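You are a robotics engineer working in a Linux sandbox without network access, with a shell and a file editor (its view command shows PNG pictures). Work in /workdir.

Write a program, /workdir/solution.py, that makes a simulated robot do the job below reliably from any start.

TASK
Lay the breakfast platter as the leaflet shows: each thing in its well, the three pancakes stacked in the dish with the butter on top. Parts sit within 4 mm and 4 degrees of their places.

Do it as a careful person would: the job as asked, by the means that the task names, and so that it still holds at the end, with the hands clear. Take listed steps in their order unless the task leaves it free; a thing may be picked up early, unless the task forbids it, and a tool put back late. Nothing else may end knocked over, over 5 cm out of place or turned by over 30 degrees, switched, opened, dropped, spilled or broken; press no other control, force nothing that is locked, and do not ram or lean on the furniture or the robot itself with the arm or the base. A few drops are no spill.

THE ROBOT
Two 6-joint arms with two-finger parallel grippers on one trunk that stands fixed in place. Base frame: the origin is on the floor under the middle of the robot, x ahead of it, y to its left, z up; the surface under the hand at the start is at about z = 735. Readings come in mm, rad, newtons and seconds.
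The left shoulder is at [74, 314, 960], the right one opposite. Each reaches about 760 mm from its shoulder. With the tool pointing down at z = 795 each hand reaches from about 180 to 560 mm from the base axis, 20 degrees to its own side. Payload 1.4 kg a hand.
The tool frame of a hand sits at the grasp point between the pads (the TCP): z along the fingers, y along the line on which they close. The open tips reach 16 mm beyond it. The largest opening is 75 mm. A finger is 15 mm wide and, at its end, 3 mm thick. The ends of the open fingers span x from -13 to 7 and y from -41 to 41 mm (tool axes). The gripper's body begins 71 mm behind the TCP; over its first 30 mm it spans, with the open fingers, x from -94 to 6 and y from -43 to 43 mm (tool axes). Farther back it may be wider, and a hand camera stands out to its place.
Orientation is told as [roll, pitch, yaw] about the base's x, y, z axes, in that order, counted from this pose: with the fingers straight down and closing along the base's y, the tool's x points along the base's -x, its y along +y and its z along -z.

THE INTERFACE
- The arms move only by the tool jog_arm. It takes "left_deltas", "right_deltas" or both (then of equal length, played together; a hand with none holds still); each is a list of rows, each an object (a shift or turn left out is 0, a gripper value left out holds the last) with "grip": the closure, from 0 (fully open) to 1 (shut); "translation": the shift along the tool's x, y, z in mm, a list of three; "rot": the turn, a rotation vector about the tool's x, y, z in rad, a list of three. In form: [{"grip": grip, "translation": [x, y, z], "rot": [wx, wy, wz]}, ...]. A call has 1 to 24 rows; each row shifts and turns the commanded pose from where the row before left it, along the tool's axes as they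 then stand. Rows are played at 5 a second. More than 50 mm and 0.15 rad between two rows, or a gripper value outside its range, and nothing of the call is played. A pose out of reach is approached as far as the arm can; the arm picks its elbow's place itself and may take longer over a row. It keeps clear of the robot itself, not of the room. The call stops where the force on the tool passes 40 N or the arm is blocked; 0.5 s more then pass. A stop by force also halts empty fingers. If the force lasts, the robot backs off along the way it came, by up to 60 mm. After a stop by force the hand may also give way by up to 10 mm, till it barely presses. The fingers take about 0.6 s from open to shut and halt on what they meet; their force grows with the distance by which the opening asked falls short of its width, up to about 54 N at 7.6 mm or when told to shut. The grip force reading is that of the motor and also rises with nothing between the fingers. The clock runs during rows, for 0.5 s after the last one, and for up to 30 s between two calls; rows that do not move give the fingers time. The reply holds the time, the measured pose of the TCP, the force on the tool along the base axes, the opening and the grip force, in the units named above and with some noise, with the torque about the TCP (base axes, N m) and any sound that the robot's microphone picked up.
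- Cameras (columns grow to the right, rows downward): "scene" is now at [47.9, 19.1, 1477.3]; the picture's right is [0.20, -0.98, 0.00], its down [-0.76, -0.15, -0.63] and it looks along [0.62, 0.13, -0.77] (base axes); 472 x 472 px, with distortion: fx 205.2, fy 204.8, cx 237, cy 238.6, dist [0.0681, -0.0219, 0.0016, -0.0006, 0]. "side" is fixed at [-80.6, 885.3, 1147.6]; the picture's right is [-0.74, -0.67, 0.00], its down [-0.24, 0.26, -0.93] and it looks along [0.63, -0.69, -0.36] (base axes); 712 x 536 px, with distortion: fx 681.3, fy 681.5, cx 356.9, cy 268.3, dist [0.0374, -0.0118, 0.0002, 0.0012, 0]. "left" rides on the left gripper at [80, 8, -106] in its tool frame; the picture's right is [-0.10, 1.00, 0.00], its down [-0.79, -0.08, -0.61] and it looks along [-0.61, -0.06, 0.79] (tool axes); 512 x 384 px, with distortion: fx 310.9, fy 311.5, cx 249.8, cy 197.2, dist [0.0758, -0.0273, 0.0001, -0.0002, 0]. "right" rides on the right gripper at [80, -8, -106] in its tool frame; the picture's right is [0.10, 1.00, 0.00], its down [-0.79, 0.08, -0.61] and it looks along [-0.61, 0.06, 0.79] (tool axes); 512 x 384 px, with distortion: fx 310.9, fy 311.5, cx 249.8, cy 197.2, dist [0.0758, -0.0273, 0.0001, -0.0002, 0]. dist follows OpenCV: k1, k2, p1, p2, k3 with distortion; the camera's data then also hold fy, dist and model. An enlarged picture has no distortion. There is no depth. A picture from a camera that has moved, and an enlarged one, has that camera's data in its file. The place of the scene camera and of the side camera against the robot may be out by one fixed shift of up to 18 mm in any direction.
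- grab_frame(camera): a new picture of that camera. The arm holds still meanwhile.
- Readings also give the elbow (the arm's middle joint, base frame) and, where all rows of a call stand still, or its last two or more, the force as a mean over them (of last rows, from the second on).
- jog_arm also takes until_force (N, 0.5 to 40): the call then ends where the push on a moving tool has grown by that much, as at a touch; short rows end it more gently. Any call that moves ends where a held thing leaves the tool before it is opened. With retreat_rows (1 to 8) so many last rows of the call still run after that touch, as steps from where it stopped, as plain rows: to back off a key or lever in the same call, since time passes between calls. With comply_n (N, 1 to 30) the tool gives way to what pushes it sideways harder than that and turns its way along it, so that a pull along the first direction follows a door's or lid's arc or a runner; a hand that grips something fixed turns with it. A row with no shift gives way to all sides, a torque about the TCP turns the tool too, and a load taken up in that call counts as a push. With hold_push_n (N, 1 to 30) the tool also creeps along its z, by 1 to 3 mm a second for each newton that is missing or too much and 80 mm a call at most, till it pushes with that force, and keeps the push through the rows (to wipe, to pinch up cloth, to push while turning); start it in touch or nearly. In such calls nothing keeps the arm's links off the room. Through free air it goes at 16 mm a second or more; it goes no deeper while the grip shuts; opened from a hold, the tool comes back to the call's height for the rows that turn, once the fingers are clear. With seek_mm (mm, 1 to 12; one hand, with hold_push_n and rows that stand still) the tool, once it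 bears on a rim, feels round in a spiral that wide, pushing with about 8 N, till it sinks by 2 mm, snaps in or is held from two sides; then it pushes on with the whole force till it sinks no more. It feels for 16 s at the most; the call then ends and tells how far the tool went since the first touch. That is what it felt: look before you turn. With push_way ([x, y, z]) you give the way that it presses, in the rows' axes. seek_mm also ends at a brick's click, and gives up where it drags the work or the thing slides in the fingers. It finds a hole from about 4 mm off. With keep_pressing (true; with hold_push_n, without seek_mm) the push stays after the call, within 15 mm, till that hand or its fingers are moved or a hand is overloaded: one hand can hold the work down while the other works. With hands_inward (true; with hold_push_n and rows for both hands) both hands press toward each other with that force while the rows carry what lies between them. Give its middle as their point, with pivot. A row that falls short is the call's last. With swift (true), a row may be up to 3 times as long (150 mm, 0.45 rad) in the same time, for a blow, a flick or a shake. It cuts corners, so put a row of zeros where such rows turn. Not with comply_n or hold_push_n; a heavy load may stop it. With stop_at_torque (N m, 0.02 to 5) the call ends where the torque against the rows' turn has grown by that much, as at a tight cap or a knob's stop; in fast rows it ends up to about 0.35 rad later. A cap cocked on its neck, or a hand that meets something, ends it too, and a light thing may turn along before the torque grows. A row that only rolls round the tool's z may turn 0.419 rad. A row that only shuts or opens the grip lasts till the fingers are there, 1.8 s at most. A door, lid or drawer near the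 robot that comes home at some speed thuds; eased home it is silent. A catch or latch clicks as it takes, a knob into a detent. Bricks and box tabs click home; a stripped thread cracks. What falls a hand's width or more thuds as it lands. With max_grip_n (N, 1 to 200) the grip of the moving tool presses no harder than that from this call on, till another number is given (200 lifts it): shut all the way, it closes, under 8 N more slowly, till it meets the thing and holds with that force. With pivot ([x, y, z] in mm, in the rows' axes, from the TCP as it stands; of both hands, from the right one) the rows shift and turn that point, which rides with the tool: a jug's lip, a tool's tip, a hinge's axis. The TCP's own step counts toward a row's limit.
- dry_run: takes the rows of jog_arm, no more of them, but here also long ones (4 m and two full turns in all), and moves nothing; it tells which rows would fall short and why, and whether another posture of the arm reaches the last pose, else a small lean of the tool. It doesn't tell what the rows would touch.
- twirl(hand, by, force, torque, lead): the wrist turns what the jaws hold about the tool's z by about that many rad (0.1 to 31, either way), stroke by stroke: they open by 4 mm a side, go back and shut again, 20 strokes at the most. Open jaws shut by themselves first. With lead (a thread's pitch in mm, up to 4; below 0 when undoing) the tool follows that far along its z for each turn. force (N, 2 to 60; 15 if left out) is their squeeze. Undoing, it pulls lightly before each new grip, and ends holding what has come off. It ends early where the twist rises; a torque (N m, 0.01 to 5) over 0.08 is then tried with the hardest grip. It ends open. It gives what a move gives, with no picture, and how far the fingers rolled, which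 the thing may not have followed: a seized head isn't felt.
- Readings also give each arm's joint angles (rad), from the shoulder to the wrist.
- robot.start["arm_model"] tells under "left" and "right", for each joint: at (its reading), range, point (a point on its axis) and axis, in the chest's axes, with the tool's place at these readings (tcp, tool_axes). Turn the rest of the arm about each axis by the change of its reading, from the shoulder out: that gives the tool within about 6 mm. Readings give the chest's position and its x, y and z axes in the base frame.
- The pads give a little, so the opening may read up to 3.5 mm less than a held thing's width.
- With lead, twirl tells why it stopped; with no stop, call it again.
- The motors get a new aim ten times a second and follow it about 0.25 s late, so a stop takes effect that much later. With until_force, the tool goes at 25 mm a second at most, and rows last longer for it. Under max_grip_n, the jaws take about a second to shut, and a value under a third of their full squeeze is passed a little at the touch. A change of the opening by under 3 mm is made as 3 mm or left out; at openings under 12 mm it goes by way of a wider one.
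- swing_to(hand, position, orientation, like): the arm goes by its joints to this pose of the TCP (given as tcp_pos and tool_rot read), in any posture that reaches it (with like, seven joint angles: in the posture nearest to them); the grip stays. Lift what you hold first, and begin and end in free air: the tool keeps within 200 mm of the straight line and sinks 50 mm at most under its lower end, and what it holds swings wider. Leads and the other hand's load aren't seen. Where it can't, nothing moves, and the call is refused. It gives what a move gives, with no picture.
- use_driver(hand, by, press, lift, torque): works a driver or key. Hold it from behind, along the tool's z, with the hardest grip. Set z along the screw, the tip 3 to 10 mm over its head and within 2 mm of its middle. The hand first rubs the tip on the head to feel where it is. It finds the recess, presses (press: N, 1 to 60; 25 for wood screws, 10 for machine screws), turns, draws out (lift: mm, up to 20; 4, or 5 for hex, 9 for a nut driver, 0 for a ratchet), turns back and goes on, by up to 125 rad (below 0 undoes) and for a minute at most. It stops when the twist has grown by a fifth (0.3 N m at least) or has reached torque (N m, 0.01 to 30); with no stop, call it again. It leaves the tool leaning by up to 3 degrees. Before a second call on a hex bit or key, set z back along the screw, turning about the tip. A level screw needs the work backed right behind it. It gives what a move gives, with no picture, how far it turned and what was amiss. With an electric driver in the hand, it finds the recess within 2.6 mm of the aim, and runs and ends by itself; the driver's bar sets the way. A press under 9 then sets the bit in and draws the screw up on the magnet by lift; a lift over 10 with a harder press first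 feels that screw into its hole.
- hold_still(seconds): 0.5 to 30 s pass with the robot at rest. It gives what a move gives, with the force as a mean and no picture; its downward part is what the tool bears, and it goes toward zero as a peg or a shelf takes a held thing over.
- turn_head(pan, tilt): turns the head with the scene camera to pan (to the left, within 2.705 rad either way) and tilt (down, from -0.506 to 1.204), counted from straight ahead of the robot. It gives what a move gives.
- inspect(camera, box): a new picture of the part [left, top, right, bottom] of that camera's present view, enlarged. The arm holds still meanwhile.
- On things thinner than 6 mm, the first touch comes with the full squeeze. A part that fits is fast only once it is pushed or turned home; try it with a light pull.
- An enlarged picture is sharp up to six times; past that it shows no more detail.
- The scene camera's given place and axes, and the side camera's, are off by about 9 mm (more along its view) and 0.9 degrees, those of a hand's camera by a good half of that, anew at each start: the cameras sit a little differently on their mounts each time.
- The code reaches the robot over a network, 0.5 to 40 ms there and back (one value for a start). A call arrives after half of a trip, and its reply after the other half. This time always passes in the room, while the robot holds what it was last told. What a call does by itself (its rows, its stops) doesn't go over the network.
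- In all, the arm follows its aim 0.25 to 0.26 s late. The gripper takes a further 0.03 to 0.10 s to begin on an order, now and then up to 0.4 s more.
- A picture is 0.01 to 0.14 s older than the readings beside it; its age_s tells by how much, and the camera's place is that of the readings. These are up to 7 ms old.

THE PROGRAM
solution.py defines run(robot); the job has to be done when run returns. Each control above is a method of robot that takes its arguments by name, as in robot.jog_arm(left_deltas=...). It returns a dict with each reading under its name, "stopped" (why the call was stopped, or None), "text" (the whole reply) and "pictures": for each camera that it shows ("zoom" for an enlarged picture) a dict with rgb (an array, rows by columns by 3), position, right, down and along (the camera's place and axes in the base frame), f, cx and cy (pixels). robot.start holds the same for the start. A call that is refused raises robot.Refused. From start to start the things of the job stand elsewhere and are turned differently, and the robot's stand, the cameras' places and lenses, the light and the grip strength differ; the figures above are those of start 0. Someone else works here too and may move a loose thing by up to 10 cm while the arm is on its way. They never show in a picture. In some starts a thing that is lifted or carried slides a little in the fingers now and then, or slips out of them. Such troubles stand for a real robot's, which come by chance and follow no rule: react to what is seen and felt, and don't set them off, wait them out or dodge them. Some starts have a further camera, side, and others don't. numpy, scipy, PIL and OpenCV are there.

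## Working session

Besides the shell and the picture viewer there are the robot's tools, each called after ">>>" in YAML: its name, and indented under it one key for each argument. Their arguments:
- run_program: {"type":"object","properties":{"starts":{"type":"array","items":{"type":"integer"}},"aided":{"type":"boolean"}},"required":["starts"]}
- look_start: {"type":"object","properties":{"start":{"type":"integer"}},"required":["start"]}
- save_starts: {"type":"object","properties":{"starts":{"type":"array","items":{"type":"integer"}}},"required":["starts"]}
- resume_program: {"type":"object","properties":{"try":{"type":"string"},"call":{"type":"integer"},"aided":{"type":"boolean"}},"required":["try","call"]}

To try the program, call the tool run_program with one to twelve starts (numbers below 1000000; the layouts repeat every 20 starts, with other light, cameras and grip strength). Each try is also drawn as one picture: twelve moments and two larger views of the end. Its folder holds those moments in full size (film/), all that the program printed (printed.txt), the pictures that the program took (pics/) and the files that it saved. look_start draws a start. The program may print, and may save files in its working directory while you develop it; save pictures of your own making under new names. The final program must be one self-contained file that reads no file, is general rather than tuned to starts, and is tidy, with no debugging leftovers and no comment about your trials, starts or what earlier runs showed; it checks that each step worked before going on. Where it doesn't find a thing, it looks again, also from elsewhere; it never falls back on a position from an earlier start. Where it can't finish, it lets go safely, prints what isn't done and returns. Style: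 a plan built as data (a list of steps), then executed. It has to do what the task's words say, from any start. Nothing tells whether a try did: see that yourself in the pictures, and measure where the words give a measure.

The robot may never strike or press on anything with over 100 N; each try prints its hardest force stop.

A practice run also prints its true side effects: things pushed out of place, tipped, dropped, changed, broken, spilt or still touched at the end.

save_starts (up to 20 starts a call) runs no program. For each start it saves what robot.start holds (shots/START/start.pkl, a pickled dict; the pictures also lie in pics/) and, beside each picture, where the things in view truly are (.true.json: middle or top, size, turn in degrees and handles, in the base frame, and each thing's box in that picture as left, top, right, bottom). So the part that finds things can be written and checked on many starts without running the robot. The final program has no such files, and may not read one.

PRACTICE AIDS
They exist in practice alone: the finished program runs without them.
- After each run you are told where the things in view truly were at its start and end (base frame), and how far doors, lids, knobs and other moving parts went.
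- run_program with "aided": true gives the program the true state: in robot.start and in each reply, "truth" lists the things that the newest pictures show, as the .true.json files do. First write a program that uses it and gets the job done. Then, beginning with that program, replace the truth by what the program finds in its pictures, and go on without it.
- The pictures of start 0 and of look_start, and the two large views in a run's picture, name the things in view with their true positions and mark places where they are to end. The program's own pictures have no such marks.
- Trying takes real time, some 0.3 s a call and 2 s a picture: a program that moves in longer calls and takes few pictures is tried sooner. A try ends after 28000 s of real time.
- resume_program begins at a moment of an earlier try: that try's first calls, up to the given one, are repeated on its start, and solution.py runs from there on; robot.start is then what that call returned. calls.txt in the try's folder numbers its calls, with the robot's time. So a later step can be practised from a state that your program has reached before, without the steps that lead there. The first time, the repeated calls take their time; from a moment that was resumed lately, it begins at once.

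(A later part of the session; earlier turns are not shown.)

```bash
cd /workdir/dev; wc -l src/*.py; cat src/l_job.py
```

```text
   109 src/a_geometry.py
    77 src/b_shapes.py
    68 src/c_parts.py
   201 src/d_vision.py
   101 src/e_platter.py
   117 src/f_kinematics.py
   469 src/g_world.py
   117 src/h_hand.py
   235 src/i_planner.py
   227 src/j_arm.py
    41 src/k_plan.py
   573 src/l_job.py
  2335 total


# ---------------------------------------------------------------- doing the job

HEAD_TILT = 1.05
SEARCH_ORDER = ('dish', 'cup', 'napkin', 'pot', 'lid', 'egg cup', 'pancake', 'butter', 'spoon', 'fork', 'cruet', 'egg')
ROUNDS, TRIES = 3, 14
MOST_LEEWAY = 3.7       # mm and degrees
# Where to try for a close fit, in mm along and across the fingers' pads; there is a new look before each round.
PECKS = ([(0, 0), (0, 0)], [(0, 0), (1.5, 0), (-1.5, 0)], [(0, 0), (0, 1.5), (0, -1.5)], [(2, 2), (-2, -2), (-2, 2), (2, -2), (0, 0)])
PADS = np.array([0, 0, 8.])


def log(*a): pass


class Job:
    def __init__(self, robot):
        self.robot, self.world, self.head = robot, None, np.eye(4)
        self.arms = {hand: Arm(robot, hand) for hand in SIDES}
        self.models = {hand: arm.model for hand, arm in self.arms.items()}
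        self.steps = [replace(step) for step in PLAN]

    # -- getting ready

    def park(self, arm):
        if not arm.parked:
            side = SIDES[arm.hand]
            T = arm.model.base() @ pose(rot_z(.9 * side) @ DOWN, (220, 540 * side, 980))
            if self.world is None:
                arm.follow([crossing(arm.model, arm.tool, T, False)])
            else:
                arm.travel(T, Room(self.world), margin=25)
            arm.parked = True

    def use(self, hand):
        """Hand out an arm, with the other one out of its way."""
        self.park(next(arm for arm in self.arms.values() if arm.hand != hand))
        return self.arms[hand]

    def overview(self):
        """The whole table in one sharp picture from the head."""
        for arm in self.arms.values():
            self.park(arm)
        lens = self.robot.start['pictures']['scene']
        size = int(.62 * lens['f'])
        corners = [(int(lens['cx'] + i * (size - 4)), int(lens['cy'] + .42 * lens['f'] - j * (size - 4)))
                   for j in (1, 1.6) for i in (-1.5, -.5, .5)]
        view = mosaic([View(self.robot.inspect(camera='scene', box=[u, v, u + size, v + size])['pictures']['zoom'], 'scene')
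                       for u, v in corners])
        view.pose, view.slack = self.head @ view.told, 1.5
        return view

    def prepare(self):
        self.robot.turn_head(pan=0., tilt=HEAD_TILT)
        for _ in range(3):
            view = self.overview()
            fit = fit_platter(view, search_platter(view, pose(p=(430, 0, PLATTER_TOP)), 200, 15 * DEG), (6, 4, 3, 2, 1.5, 1, 1))
            if fit.match[0] > .7:
                break
        else:
            raise Trouble('the platter is not to be seen')
        centre = view.on_plane(view.project(fit.pose[:3, 3]), PLATTER_TOP)
        self.world = world = World(pose(rot_z(heading(fit.pose)), centre))
        self.head = world.platter @ inverse(fit.pose)
        view.pose = self.head @ view.told
        world.slab.pose = shifted(world.slab.pose, view.pose[:3, 3] - view.told[:3, 3])
        world.wood['scene'] = wood_tone(view, world.platter)
        world.find_boards(view)
        world.find_leaflet(view)
        world.things = sorted((Thing(step.kind) for step in self.steps), key=lambda thing: SEARCH_ORDER.index(thing.kind))
        for thing in world.things:
            self.spot(thing, view)
        world.find_clutter(view)
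        for hand in SIDES:
            self.calibrate(self.use(hand))
        world.slab.pose = pose(p=SLAB_CENTRE + np.mean([model.values[0, :3] for model in self.models.values()], 0))
        for thing in world.things:
            if thing.pose is None:
                with suppress(Trouble):
                    self.find(thing)

    def calibrate(self, arm, count=10):
        """Learn the arm's errors from pictures of the platter, taken in postures as unlike as can be."""
        world, room = self.world, Room(self.world)
        spots = apply(world.platter, np.array([(0., 0, 0), (-40, 90, 0), (-40, -90, 0), (40, 90, 0), (40, -90, 0)]))
        options = [viewpoints(arm.model, room, spot, 265, tilts((0, 1), (18, 6), (36, 10)), 45) for spot in spots]
        T, q, cost = (np.concatenate(column) for column in zip(*options))
        q, novelty, waiting, tones = q * (2, 1.5, 1, 1, 1.5, .7), 2 - cost + T[:, 2, 2] * -.1, [], []
        for _ in range(count + 6):
            chosen = novelty.argmax()
            novelty = np.minimum(novelty, np.linalg.norm(q - q[chosen], axis=1) - .3 * cost)
            novelty[chosen] = -np.inf
            arm.travel(T[chosen], room, FULL_OPENING, 45)
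            waiting.append((arm.look(), arm.joints, arm.aim - arm.joints))
            for sighting in waiting[::-1]:
                view, joints, drive = sighting
                view.pose = arm.model.tool(joints, drive) @ arm.model.mount()
                view.blockers = []
                fit = fit_platter(view, search_platter(view, world.platter, 60, 9 * DEG), (8, 6, 5, 4, 3, 2, 1.5, 1, .7))
                if fit.match[0] < .75 or fit.sight[0] < .2:
                    break
                waiting.pop()
                tones.append(wood_tone(view, fit.pose))
                log('cal', arm.hand, fit.pose[:3, 3] - world.platter[:3, 3])
                lever = np.eye(6)
                lever[:3, 3:] = np.cross(np.eye(3), view.pose[:3, 3] - fit.pose[:3, 3])
                arm.model.learn(joints, drive, world.platter @ inverse(fit.pose) @ view.pose, lever.T @ fit.information @ lever)
            if len(tones) >= count:
                break
        if len(tones) < 5:
            raise Trouble(f'the {arm.hand} camera does not make out the platter')
        world.wood[arm.hand] = np.median(tones, 0)

    # -- finding and measuring

    def spot(self, thing, view):
        """Search a picture for a lost thing."""
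        world = self.world
        world.mark_wells(view)
        fit = world.search(thing, view)
        if fit is not None and fit.grade > .3:
            fit = world.refine(thing, fit.pose, [view])
        log('spot', thing.kind, fit)
        far = view.camera == 'scene'
        if fit is not None and fit.grade > (FOUND if far else LEAST_GRADE.get(thing.kind, FOUND)):
            view.slack = 2.
            thing.pose, thing.views = fit.pose, [view]
            thing.mirages += [fit.pose[:3, 3]] * far

    def survey(self):
        """See from the head whether all is where it is thought to be; look closer at what is not, and search for what is lost."""
        world, view = self.world, self.overview()
        fit = self.platter_in(view)
        if fit is not None:
            self.follow_platter(fit.pose)
            view.pose = world.platter @ inverse(fit.pose) @ view.pose
        world.mark_wells(view)
        steady = []
        for thing in sorted(world.others(), key=lambda thing: -thing.pose[2, 3]):
            before = thing.pose
            if not any(other in steady for other in world.upon(thing)) and not world.confirms(thing, view):
                with suppress(Trouble):
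                    thing.views = []
                    self.study(thing)
            if thing.pose is not None and np.linalg.norm((thing.pose - before)[:3, 3]) < 3:
                steady.append(thing)
        for thing in world.things:
            if thing.pose is None:
                self.spot(thing, view)

    def find(self, thing):
        """Look for a lost thing from the head, then with the hands' cameras, nearest to where it last was first."""
        self.survey()
        x, y = self.world.platter[:2, 3]
        spots = [np.array([max(x + dx, 200), y + dy, BOARD_TOP]) for dx in (-170, 10, 170) for dy in range(-450, 451, 180)]
        origin = np.array([0, y + 400 * (1 if thing.kind in LEFT_KINDS else -1), 0]) if thing.last_seen is None else thing.last_seen
        for spot in sorted(spots + [origin] * (thing.last_seen is not None), key=lambda spot: np.linalg.norm((spot - origin)[:2])):
            if thing.pose is None:
                with suppress(Trouble):
                    self.spot(thing, self.look_at(np.r_[spot[:2], BOARD_TOP], 300))
        if thing.pose is None:
            thing.mirages = []
            raise Hopeless(f'the {thing.kind} is nowhere to be seen')

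    def look_at(self, point, distance, thing=None, unlike=()):
        """A hand's picture of a point or a thing: from above, or from a direction unlike those of some earlier pictures."""
        world, room, best = self.world, Room(self.world), (np.inf,)
        leans = np.array(tilts((0, 1), (15, 6), (30, 10), (45, 12), (58, 14)))
        ways = leans[:, :, 2]
        costs = 3 * (np.max([(ways @ unit(view.pose[:3, 3] - point)) ** 2 for view in unlike], 0) if unlike else 1 - ways[:, 2])
        if thing is not None:
            surface = apply(thing.pose, thing.shape.points[:60])
            costs += [-6 * unhidden(eye, surface, world.hiding(eye, point, thing.shape.radius, thing)).mean() for eye in point + distance * ways]
        for hand, arm in self.arms.items():
            T, _, cost = viewpoints(arm.model, room, point, distance, leans)
            cost += .6 * arm.parked + costs[(((T @ arm.model.mount())[:, :3, 3] - point) @ ways.T).argmax(1)]
            if len(cost) and cost.min() < best[0]:
                best = (cost.min(), hand, T[cost.argmin()])
        if not np.isfinite(best[0]):
            raise Trouble('no camera can get there')
        arm = self.use(best[1])
        arm.travel(best[2], room, FULL_OPENING)
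        view = arm.look()
        self.anchor(arm, view)
        return view

    def platter_in(self, view):
        """The fit of the platter in a picture; None if too little of it shows."""
        world, reaches = self.world, (5, 4, 3, 2, 1.5, 1, .7)
        hiding = view.blockers + [thing.triangles() for thing in world.others() if world.on_platter(thing.pose, 60)]
        if view.sees(apply(world.platter, PLATTER_EDGES[0]), hiding).sum() < 30:
            return None
        fit = fit_platter(view, world.platter, reaches, hiding, lambda T: pull_toward(T, world.platter, 2.5, .25 * DEG))
        if fit.match[0] > .55:
            return fit
        start = search_platter(view, world.platter, 110, 21 * DEG)
        other = fit_platter(view, start, reaches, view.blockers, lambda T: pull_toward(T, start, 3, .6 * DEG))
        log('platter?', fit.match, other.match, (other.pose - world.platter)[:3, 3])
        return other if other.match[0] > .7 else None

    def follow_platter(self, T):
        change = twist_between(self.world.platter, T, T[:3, 3])
        log('anchor', change[:3], change[3:] / DEG)
        if np.linalg.norm(change[:2]) > 5 or abs(change[5]) > 1.2 * DEG:
            self.world.move_platter(T)

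    def anchor(self, arm, view):
        """Where a hand's picture shows the platter, let that correct the hand's pose, or the platter's if it has moved."""
        fit = self.platter_in(view)
        if fit is not None:
            self.follow_platter(fit.pose)
            correction = self.world.platter @ inverse(fit.pose)
            arm.offset, view.pose = correction @ arm.offset, correction @ view.pose
            view.blockers = [apply(correction, triangles) for triangles in view.blockers]
            if arm.load is not None:
                arm.load.pose = arm.tool @ arm.held

    def measure(self, thing, view):
        """Bring a thing's pose up to date with a hand's picture of it."""
        world = self.world
        world.mark_wells(view)
        fit = world.locate(thing, view)
        if fit.sight[0] < .2:
            return
        views = thing.views[-2:] + [view]
        joint = world.refine(thing, fit.pose, views)
        if len(views) > 1 and (joint.match[-1] < fit.match[0] - .15 or min(joint.match) < .4):
            views = [view]
            joint = world.refine(thing, fit.pose, views)
        log('measure', thing, joint)
        if fit.grade < .4 or max(fit.grade, joint.grade) < LEAST_GRADE.get(thing.kind, FOUND):
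            log('missing', thing, fit)
            thing.lose()
            raise Trouble(f'the {thing.kind} is not where it was')
        view.slack = .5 if world.on_platter(joint.pose) else 1.5
        thing.pose, thing.views = joint.pose, views

    def study(self, thing):
        """Measure a thing from two sides; it takes three to tell which way an egg points."""
        for _ in range(3):
            if sum(view.camera != 'scene' for view in thing.views) < (3 if thing.kind == 'egg' else 2):
                self.measure(thing, self.look_at(thing.pose[:3, 3], 140 + 2 * max(thing.shape.radius / 1.5, 25), thing, thing.views))

    def measure_held(self, arm, view):
        """Measure how the load sits in the fingers."""
        world, thing, tool, expected = self.world, arm.load, arm.tool, arm.load.pose
        pads, axes = apply(tool, PADS), tool[:3, :3]
        shape = thing.shape.squeezed(arm.held[1, :3], min((arm.opening + 1) / 56, 1)) if thing.kind in SQUASH else thing.shape
        world.mark_wells(view)

        def fit_from(start, give):
            def prior(T):
                leeway = np.array([1.5 * give, .8, .8 * give, DEG, 2.5 * DEG * give, DEG])
                weights, lever = np.kron(np.eye(2), axes.T) / leeway[:, None], np.eye(6)
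                lever[:3, 3:] = np.cross(np.eye(3), T[:3, 3] - pads)
                return weights @ lever, weights @ twist_between(T, start, pads)
            return world.fit(thing, start, [view], (4, 3, 2, 1.5, 1, 1), prior, shape, fussy=.15)

        def between_pads(T):
            x, y, z = apply(inverse(tool) @ T, shape.points).T
            return ((np.abs(x) < 6) & (np.abs(y) > arm.opening / 2 - 1.5) & (np.abs(z) < 14)).any()

        def evidence(fit):
            uv = view.project(outline(shape, fit.pose, view, view.blockers, 400)[0])
            return fit.contrast * len(np.unique(uv // 6, axis=0)) ** .6 * fit.colour ** .3
        fit = fit_from(expected, .8)
        if fit.merit < 1.2 and thing.kind not in RIVALS:
            slips = [twisted(expected, np.r_[-z * UP, axes[:, 1] * a * DEG], pads) for z in range(0, 29, 5) for a in range(-24, 25, 12)]
            others = [fit_from(T, 2.) for T in slips if between_pads(T)]
            other = max((other for other in others if between_pads(other.pose)), key=evidence, default=fit)
            fit = other if evidence(other) > 1.22 * evidence(fit) else fit
        change = twist_between(expected, fit.pose, pads)
        log('held', thing, fit, change[:3] @ axes, change[3:] @ axes / DEG)
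        if fit.grade > .3:
            thing.pose, arm.held = fit.pose, inverse(tool) @ fit.pose

    # -- moving things

    def below(self, step):
        """The step whose thing this step's thing rests on, if any."""
        earlier = [other for other in self.steps[:self.steps.index(step)] if other.well == step.well]
        return earlier[-1] if earlier else None

    def place_of(self, step):
        return self.world.platter @ step.seat

    def goal(self, step):
        """Where to let go: what goes into or onto another thing follows that thing's small offset."""
        T, below = shifted(self.place_of(step), step.let_go * UP), self.below(step)
        if below is not None:
            share = .5 if step.well == 'dish' else 1.
            T = shifted(T, share * (below.thing.pose - self.place_of(below))[:3, 3] * (1, 1, 0))
        return T

    def error(self, step):
        """How far a step's thing is from its place: a shift in mm and a turn in degrees."""
        T, place = step.thing.pose, self.place_of(step)
        if step.kind in ('napkin', 'pancake'):
            angle = np.arccos(min(abs(T[:3, 2] @ place[:3, 2]), 1))
        else:
            angle = angle_between(T, place @ symmetries(step.kind, 360)).min()
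        return (T - place)[:3, 3], angle / DEG

    def done(self, step):
        if step.thing is None or step.thing.pose is None:
            return False
        shift, angle = self.error(step)
        return max(np.linalg.norm(shift), angle) < step.leeway

    def hover(self, arm, T, room, least, opening):
        """A pose above T at which the hand is clear of everything."""
        for height in range(least, 200, 10):
            above = within_reach(arm.model, shifted(T, height * way_out(T)))
            if room.hand_gap(arm.hand, posture(arm.model, above)[0], above, opening, 6) > 10:
                break
        return above

    def approach(self, thing, step):
        """Plan a move, and look at its thing from over the grasp until the plan stands; None if no move is needed after all."""
        world, ready = self.world, None
        for _ in range(5):
            if thing.kind == 'egg':
                self.study(thing)
            if thing is step.thing and self.done(step):
                return None
            move = plan_move(world, self.models, thing, self.goal(step) if thing is step.thing else None, ready)
            arm, T = self.use(move.hand), thing.pose @ move.grasp
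            if ready and ready[0] == move.hand and arm.near(T, .3, 30):
                return move
            room = Room(world)
            arm.travel(self.hover(arm, T, room, 55, FULL_OPENING), room, FULL_OPENING)
            view, ready = arm.look(), (move.hand, arm.tool)
            if world.on_platter(thing.pose):
                self.anchor(arm, view)
            self.measure(thing, view)
        raise Trouble(f'no steady view of the {thing.kind}')

    def pick(self, thing, move):
        """Close the fingers on a thing and lift it; return the tool's pose at the grasp."""
        world, arm, T = self.world, self.arms[move.hand], thing.pose @ move.grasp
        room, q = Room(world, thing), posture(arm.model, T)[0]
        choices = [(min(move.width + spare, FULL_OPENING), margin) for spare, margin in ((22, 6), (18, 3), (13, 2), (9, 2))]
        opening = next((width for width, margin in choices if room.hand_gap(arm.hand, q, T, width, margin) > .8), move.width + 7)
        world.failures.append((arm.hand, T))
        above = self.hover(arm, T, Room(world), 20, opening)
        arm.go_straight(above, closure(opening))
        arm.settle(above, PADS, within(1.5, 5, 2.5), 3)
        arm.go_straight(shifted(T, 2 * way_out(T)))
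        miss = arm.settle(T, PADS, within(1, 1, 1.5), 10)
        if np.linalg.norm(miss) > 5:
            raise Trouble(f'the fingers did not get down around the {thing.kind}')
        arm.shut(GRASPS[thing.kind].force)
        log('pick', thing.kind, move.hand, move.cost, move.final, 'tilt', np.arccos(-T[2, 2]) / DEG, 'open', opening, 'miss', miss, 'opening', arm.opening, arm.reply[arm.hand + '_finger_force'])
        thing.views, thing.mirages = [], []
        if not -SQUASH.get(thing.kind, min(5.5, .65 * move.width)) < arm.opening - move.width < 6:
            raise Trouble(f'the fingers did not close on the {thing.kind} as expected')
        off, T = inverse(arm.tool) @ T, arm.tool
        arm.load, arm.held = thing, pose(rot_y(turn_of(off)[1]), off[:3, 3] * (1, 0, 1)) @ move.held
        arm.rise(25)
        world.failures.pop()
        return T

    def release_pose(self, arm, target, room, steady):
        """The tool's pose that brings the load to a target, or to just above it.

        The load is turned as suits the arm best, and if `steady`, as little as may be.
        """
        T = target @ symmetries(arm.load.kind, 72) @ inverse(arm.held)
        T = np.concatenate([shifted(T, lift * UP) for lift in (0, 1.5, 3, 5)])
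        cost = strain(arm.model, T, arm.opening, room) + 1.5 * (T[:, 2, 3] - T[0, 2, 3])
        cost += steady * np.minimum(4 * angle_between(arm.tool, T), 2)
        if not np.isfinite(cost).any():
            raise Trouble(f'the {arm.load.kind} cannot be put there the way it is held')
        return T[cost.argmin()]

    def deliver(self, arm, target, step=None):
        """Carry the load to a resting place or to a step's goal, measure how it hangs over that, and set it down."""
        looks, rounds = 0, list(PECKS)
        for _ in range(6 + 2 * len(PECKS)):
            room = Room(self.world, arm.load)
            T = self.release_pose(arm, self.goal(step) if step else target, room, looks > 0)
            depth = max(step.sinks - (T @ arm.held - self.place_of(step))[2, 3], 0) if step else 0
            if not (looks and arm.near(T, .2, 20)):
                arm.travel(shifted(T, (SLIDE + 8) * UP), room)
                looks = 1
            elif looks == 1 and step:
                arm.go_straight(shifted(T, (depth + 7) * UP))
                looks = 2
            elif self.lower(arm, T, depth, rounds.pop(0)) or not rounds:
                return
            else:
                arm.go_straight(shifted(T, (depth + 9) * UP))
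            view = arm.look()
            self.anchor(arm, view)
            self.measure_held(arm, view)
        raise Trouble(f'the {arm.load.kind} does not stay put in the fingers')

    def lower(self, arm, T, depth, pecks):
        """Lower the load until the tool is at T, which takes it `depth` mm into a close fit; tell whether it got past the rim."""
        load = apply(T @ arm.held, arm.load.shape.vertices)
        foot = apply(inverse(T), np.r_[(T @ arm.held)[:2, 3], load[:, 2].min()])
        across = unit(T[:3, 1] * (1, 1, 0))
        leeway = within(.6, 1, .8 if arm.load.shape.radius > 60 else 1.5)
        self.world.failures.append((arm.hand, T))
        if arm.miss(T, foot)[2] < -depth - 14:
            arm.go_straight(shifted(T, (depth + 6) * UP))
        for x, y in pecks:
            aim = shifted(T, x * np.cross(across, UP) + y * across)
            miss = arm.settle(shifted(aim, max(depth - 1, 0) * UP), foot, leeway, 16, hover=(3, 9))
            if np.linalg.norm(miss) > 4:
                raise Trouble(f'the {arm.load.kind} does not get over its place')
            log('above', miss)
            miss = arm.set_down(aim, foot)
            log('down', miss, depth)
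            home = miss[2] > -.6 * depth or depth < 3
            if home:
                break
        self.world.failures.pop()
        return home

    def put(self, move, step, origin, grasp):
        """Set the load down as planned; failing that, back where it came from. Then let go and see where it is."""
        arm, thing = self.arms[move.hand], self.arms[move.hand].load
        for target, goal_of in ((move.target, step if move.final else None), (origin, None)):
            try:
                self.deliver(arm, target, goal_of)
                break
            except Trouble as trouble:
                if arm.load is None:
                    raise
                print(f'{step.kind}: {trouble}')
                self.world.failures.append((arm.hand, grasp))
                arm.rise(20)
        else:
            arm.travel(shifted(grasp, 25 * UP), Room(self.world, thing))
            arm.go_straight(grasp)
        self.let_go(arm)
        view = arm.look()
        self.anchor(arm, view)
        self.measure(thing, view)
        if move.final:
            step.leeway = min(step.leeway + .3, MOST_LEEWAY)
            self.study(thing)

    def let_go(self, arm):
        """Open the fingers as far as there is room, and take the hand up and away."""
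        thing, T, width = arm.load, arm.tool, max(arm.opening, GRASPS[arm.load.kind].width.min())
        thing.pose, room = T @ arm.held, Room(self.world, thing)
        spare = next((spare for spare in (16, 12, 8) if room.hand_gap(arm.hand, arm.q, shifted(T, 2 * UP), width + spare, 2) > .8), 6)
        arm.open(max(width + spare, 13))
        log('opened', spare, (arm.tool - T)[:3, 3])
        arm.go_straight(self.hover(arm, T, Room(self.world), 70 if thing.shape.radius > 60 else 55, FULL_OPENING))
        arm.open(FULL_OPENING)

    def in_the_way(self, step):
        """The topmost thing, if any, that lies on this step's thing or on its place."""
        earlier = [other.thing for other in self.steps[:self.steps.index(step)] if other.well == step.well or self.done(other)]
        thing, found = step.thing, []
        for T, level in ((thing.pose, thing.pose[2, 3]), (self.place_of(step), 0)):
            covered = np.zeros(GRID.shape[0] * GRID.shape[1], bool)
            covered[cells(apply(T, thing.shape.points))] = True
            found += [other for other in self.world.others(thing) if other not in earlier
                      and other.pose[2, 3] > level and covered[cells(other.points())].sum() > 120]
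        return max(found, key=lambda other: other.pose[2, 3], default=None)

    def neighbour(self, thing):
        """The nearest thing, if any, that may keep the hand from a thing and is not in its place yet."""
        placed = [step.thing for step in self.steps if self.done(step)]
        distances = {other: np.linalg.norm((other.pose - thing.pose)[:2, 3]) - other.shape.radius
                     for other in self.world.others(thing) if other not in placed}
        return min((other for other in distances if distances[other] < 100), key=distances.get, default=None)

    def assign(self, step):
        """Give a step the nearest thing of its kind that no earlier step has."""
        taken, place = [other.thing for other in self.steps[:self.steps.index(step)]], self.place_of(step)
        free = [thing for thing in self.world.things if thing.kind == step.kind and thing not in taken]
        step.thing = min(free, key=lambda thing: np.inf if thing.pose is None else np.linalg.norm((thing.pose - place)[:3, 3]))
        step.thing.seat = step.seat

    def next_step(self):
        """The first step that is not done, or no longer, and that can be tried."""
        for step in self.steps:
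            self.assign(step)
            below = self.below(step)
            if self.done(step):
                step.leeway = MOST_LEEWAY
            elif step.tries > 0 and (below is None or self.done(below)):
                return step
        return None

    def work_on(self, step):
        """Search for a step's thing, clear the way for it, or move it toward its place."""
        thing = step.thing
        step.tries -= 1
        try:
            if thing.pose is None:
                self.find(thing)
                return
            thing = self.in_the_way(step) or (step.dead_ends > 1 and self.neighbour(thing)) or thing
            step.dead_ends = min(step.dead_ends, 1) if thing is step.thing else 0
            move = self.approach(thing, step)
            if move is not None:
                origin = thing.pose
                self.put(move, step, origin, self.pick(thing, move))
            log('error', step.kind, *self.error(step))
        except Trouble as trouble:
            print(f'{step.kind}: {trouble}')
            self.recover()
            if isinstance(trouble, Hopeless):
                step.tries, step.dead_ends, step.leeway = step.tries - 2, step.dead_ends + 1, MOST_LEEWAY
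                self.look_again(thing)

    def look_again(self, thing):
        """Measure a thing and what is around it afresh."""
        thing.views = []
        with suppress(Trouble):
            if thing.pose is not None:
                self.study(thing)
                self.survey()

    def recover(self):
        """Free the hands and bring them into open air; a load is first lowered onto what is under it."""
        for arm in self.arms.values():
            if not arm.parked:
                with suppress(Trouble):
                    if arm.load is not None:
                        thing, bottom = arm.load, apply(arm.tool @ arm.held, arm.load.shape.points)
                        arm.go_straight(shifted(arm.tool, -max(Room(self.world, thing).gap(bottom, 0), 0) * UP))
                        thing.pose = arm.tool @ arm.held
                with suppress(Trouble):
                    arm.open(min(arm.opening + 14, FULL_OPENING))
                    arm.rise(60)

    def lay(self):
        """Go through the plan, and again if a look at the whole shows that something is amiss."""
        for _ in range(ROUNDS):
            for step in self.steps:
                step.tries = TRIES
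            for step in iter(self.next_step, None):
                self.work_on(step)
            with suppress(Trouble):
                self.survey()
            if all(self.done(step) for step in self.steps):
                break

    def finish(self):
        self.recover()
        for arm in self.arms.values():
            with suppress(Trouble):
                self.park(arm)
        undone = [step.kind for step in self.steps if not self.done(step)]
        print('Not in its place: ' + ', '.join(undone) if undone else 'The platter is laid.')


SQUASH = {'pancake': 12}      # how far soft food gives between the pads
LEFT_KINDS = ('dish', 'pancake', 'butter', 'egg cup', 'egg')


def symmetries(kind, steps):
    """Turns about a thing's own axis that make no difference to the job."""
    count = len(GRASPS[kind].poses)
    return pose(rot_z(around(steps if count > 4 else count)))


def run(robot):
    job = Job(robot)
    try:
        job.prepare()
        job.lay()
    except (Trouble, robot.Refused) as trouble:
        print(f'Giving up: {trouble}')
    job.finish()
```

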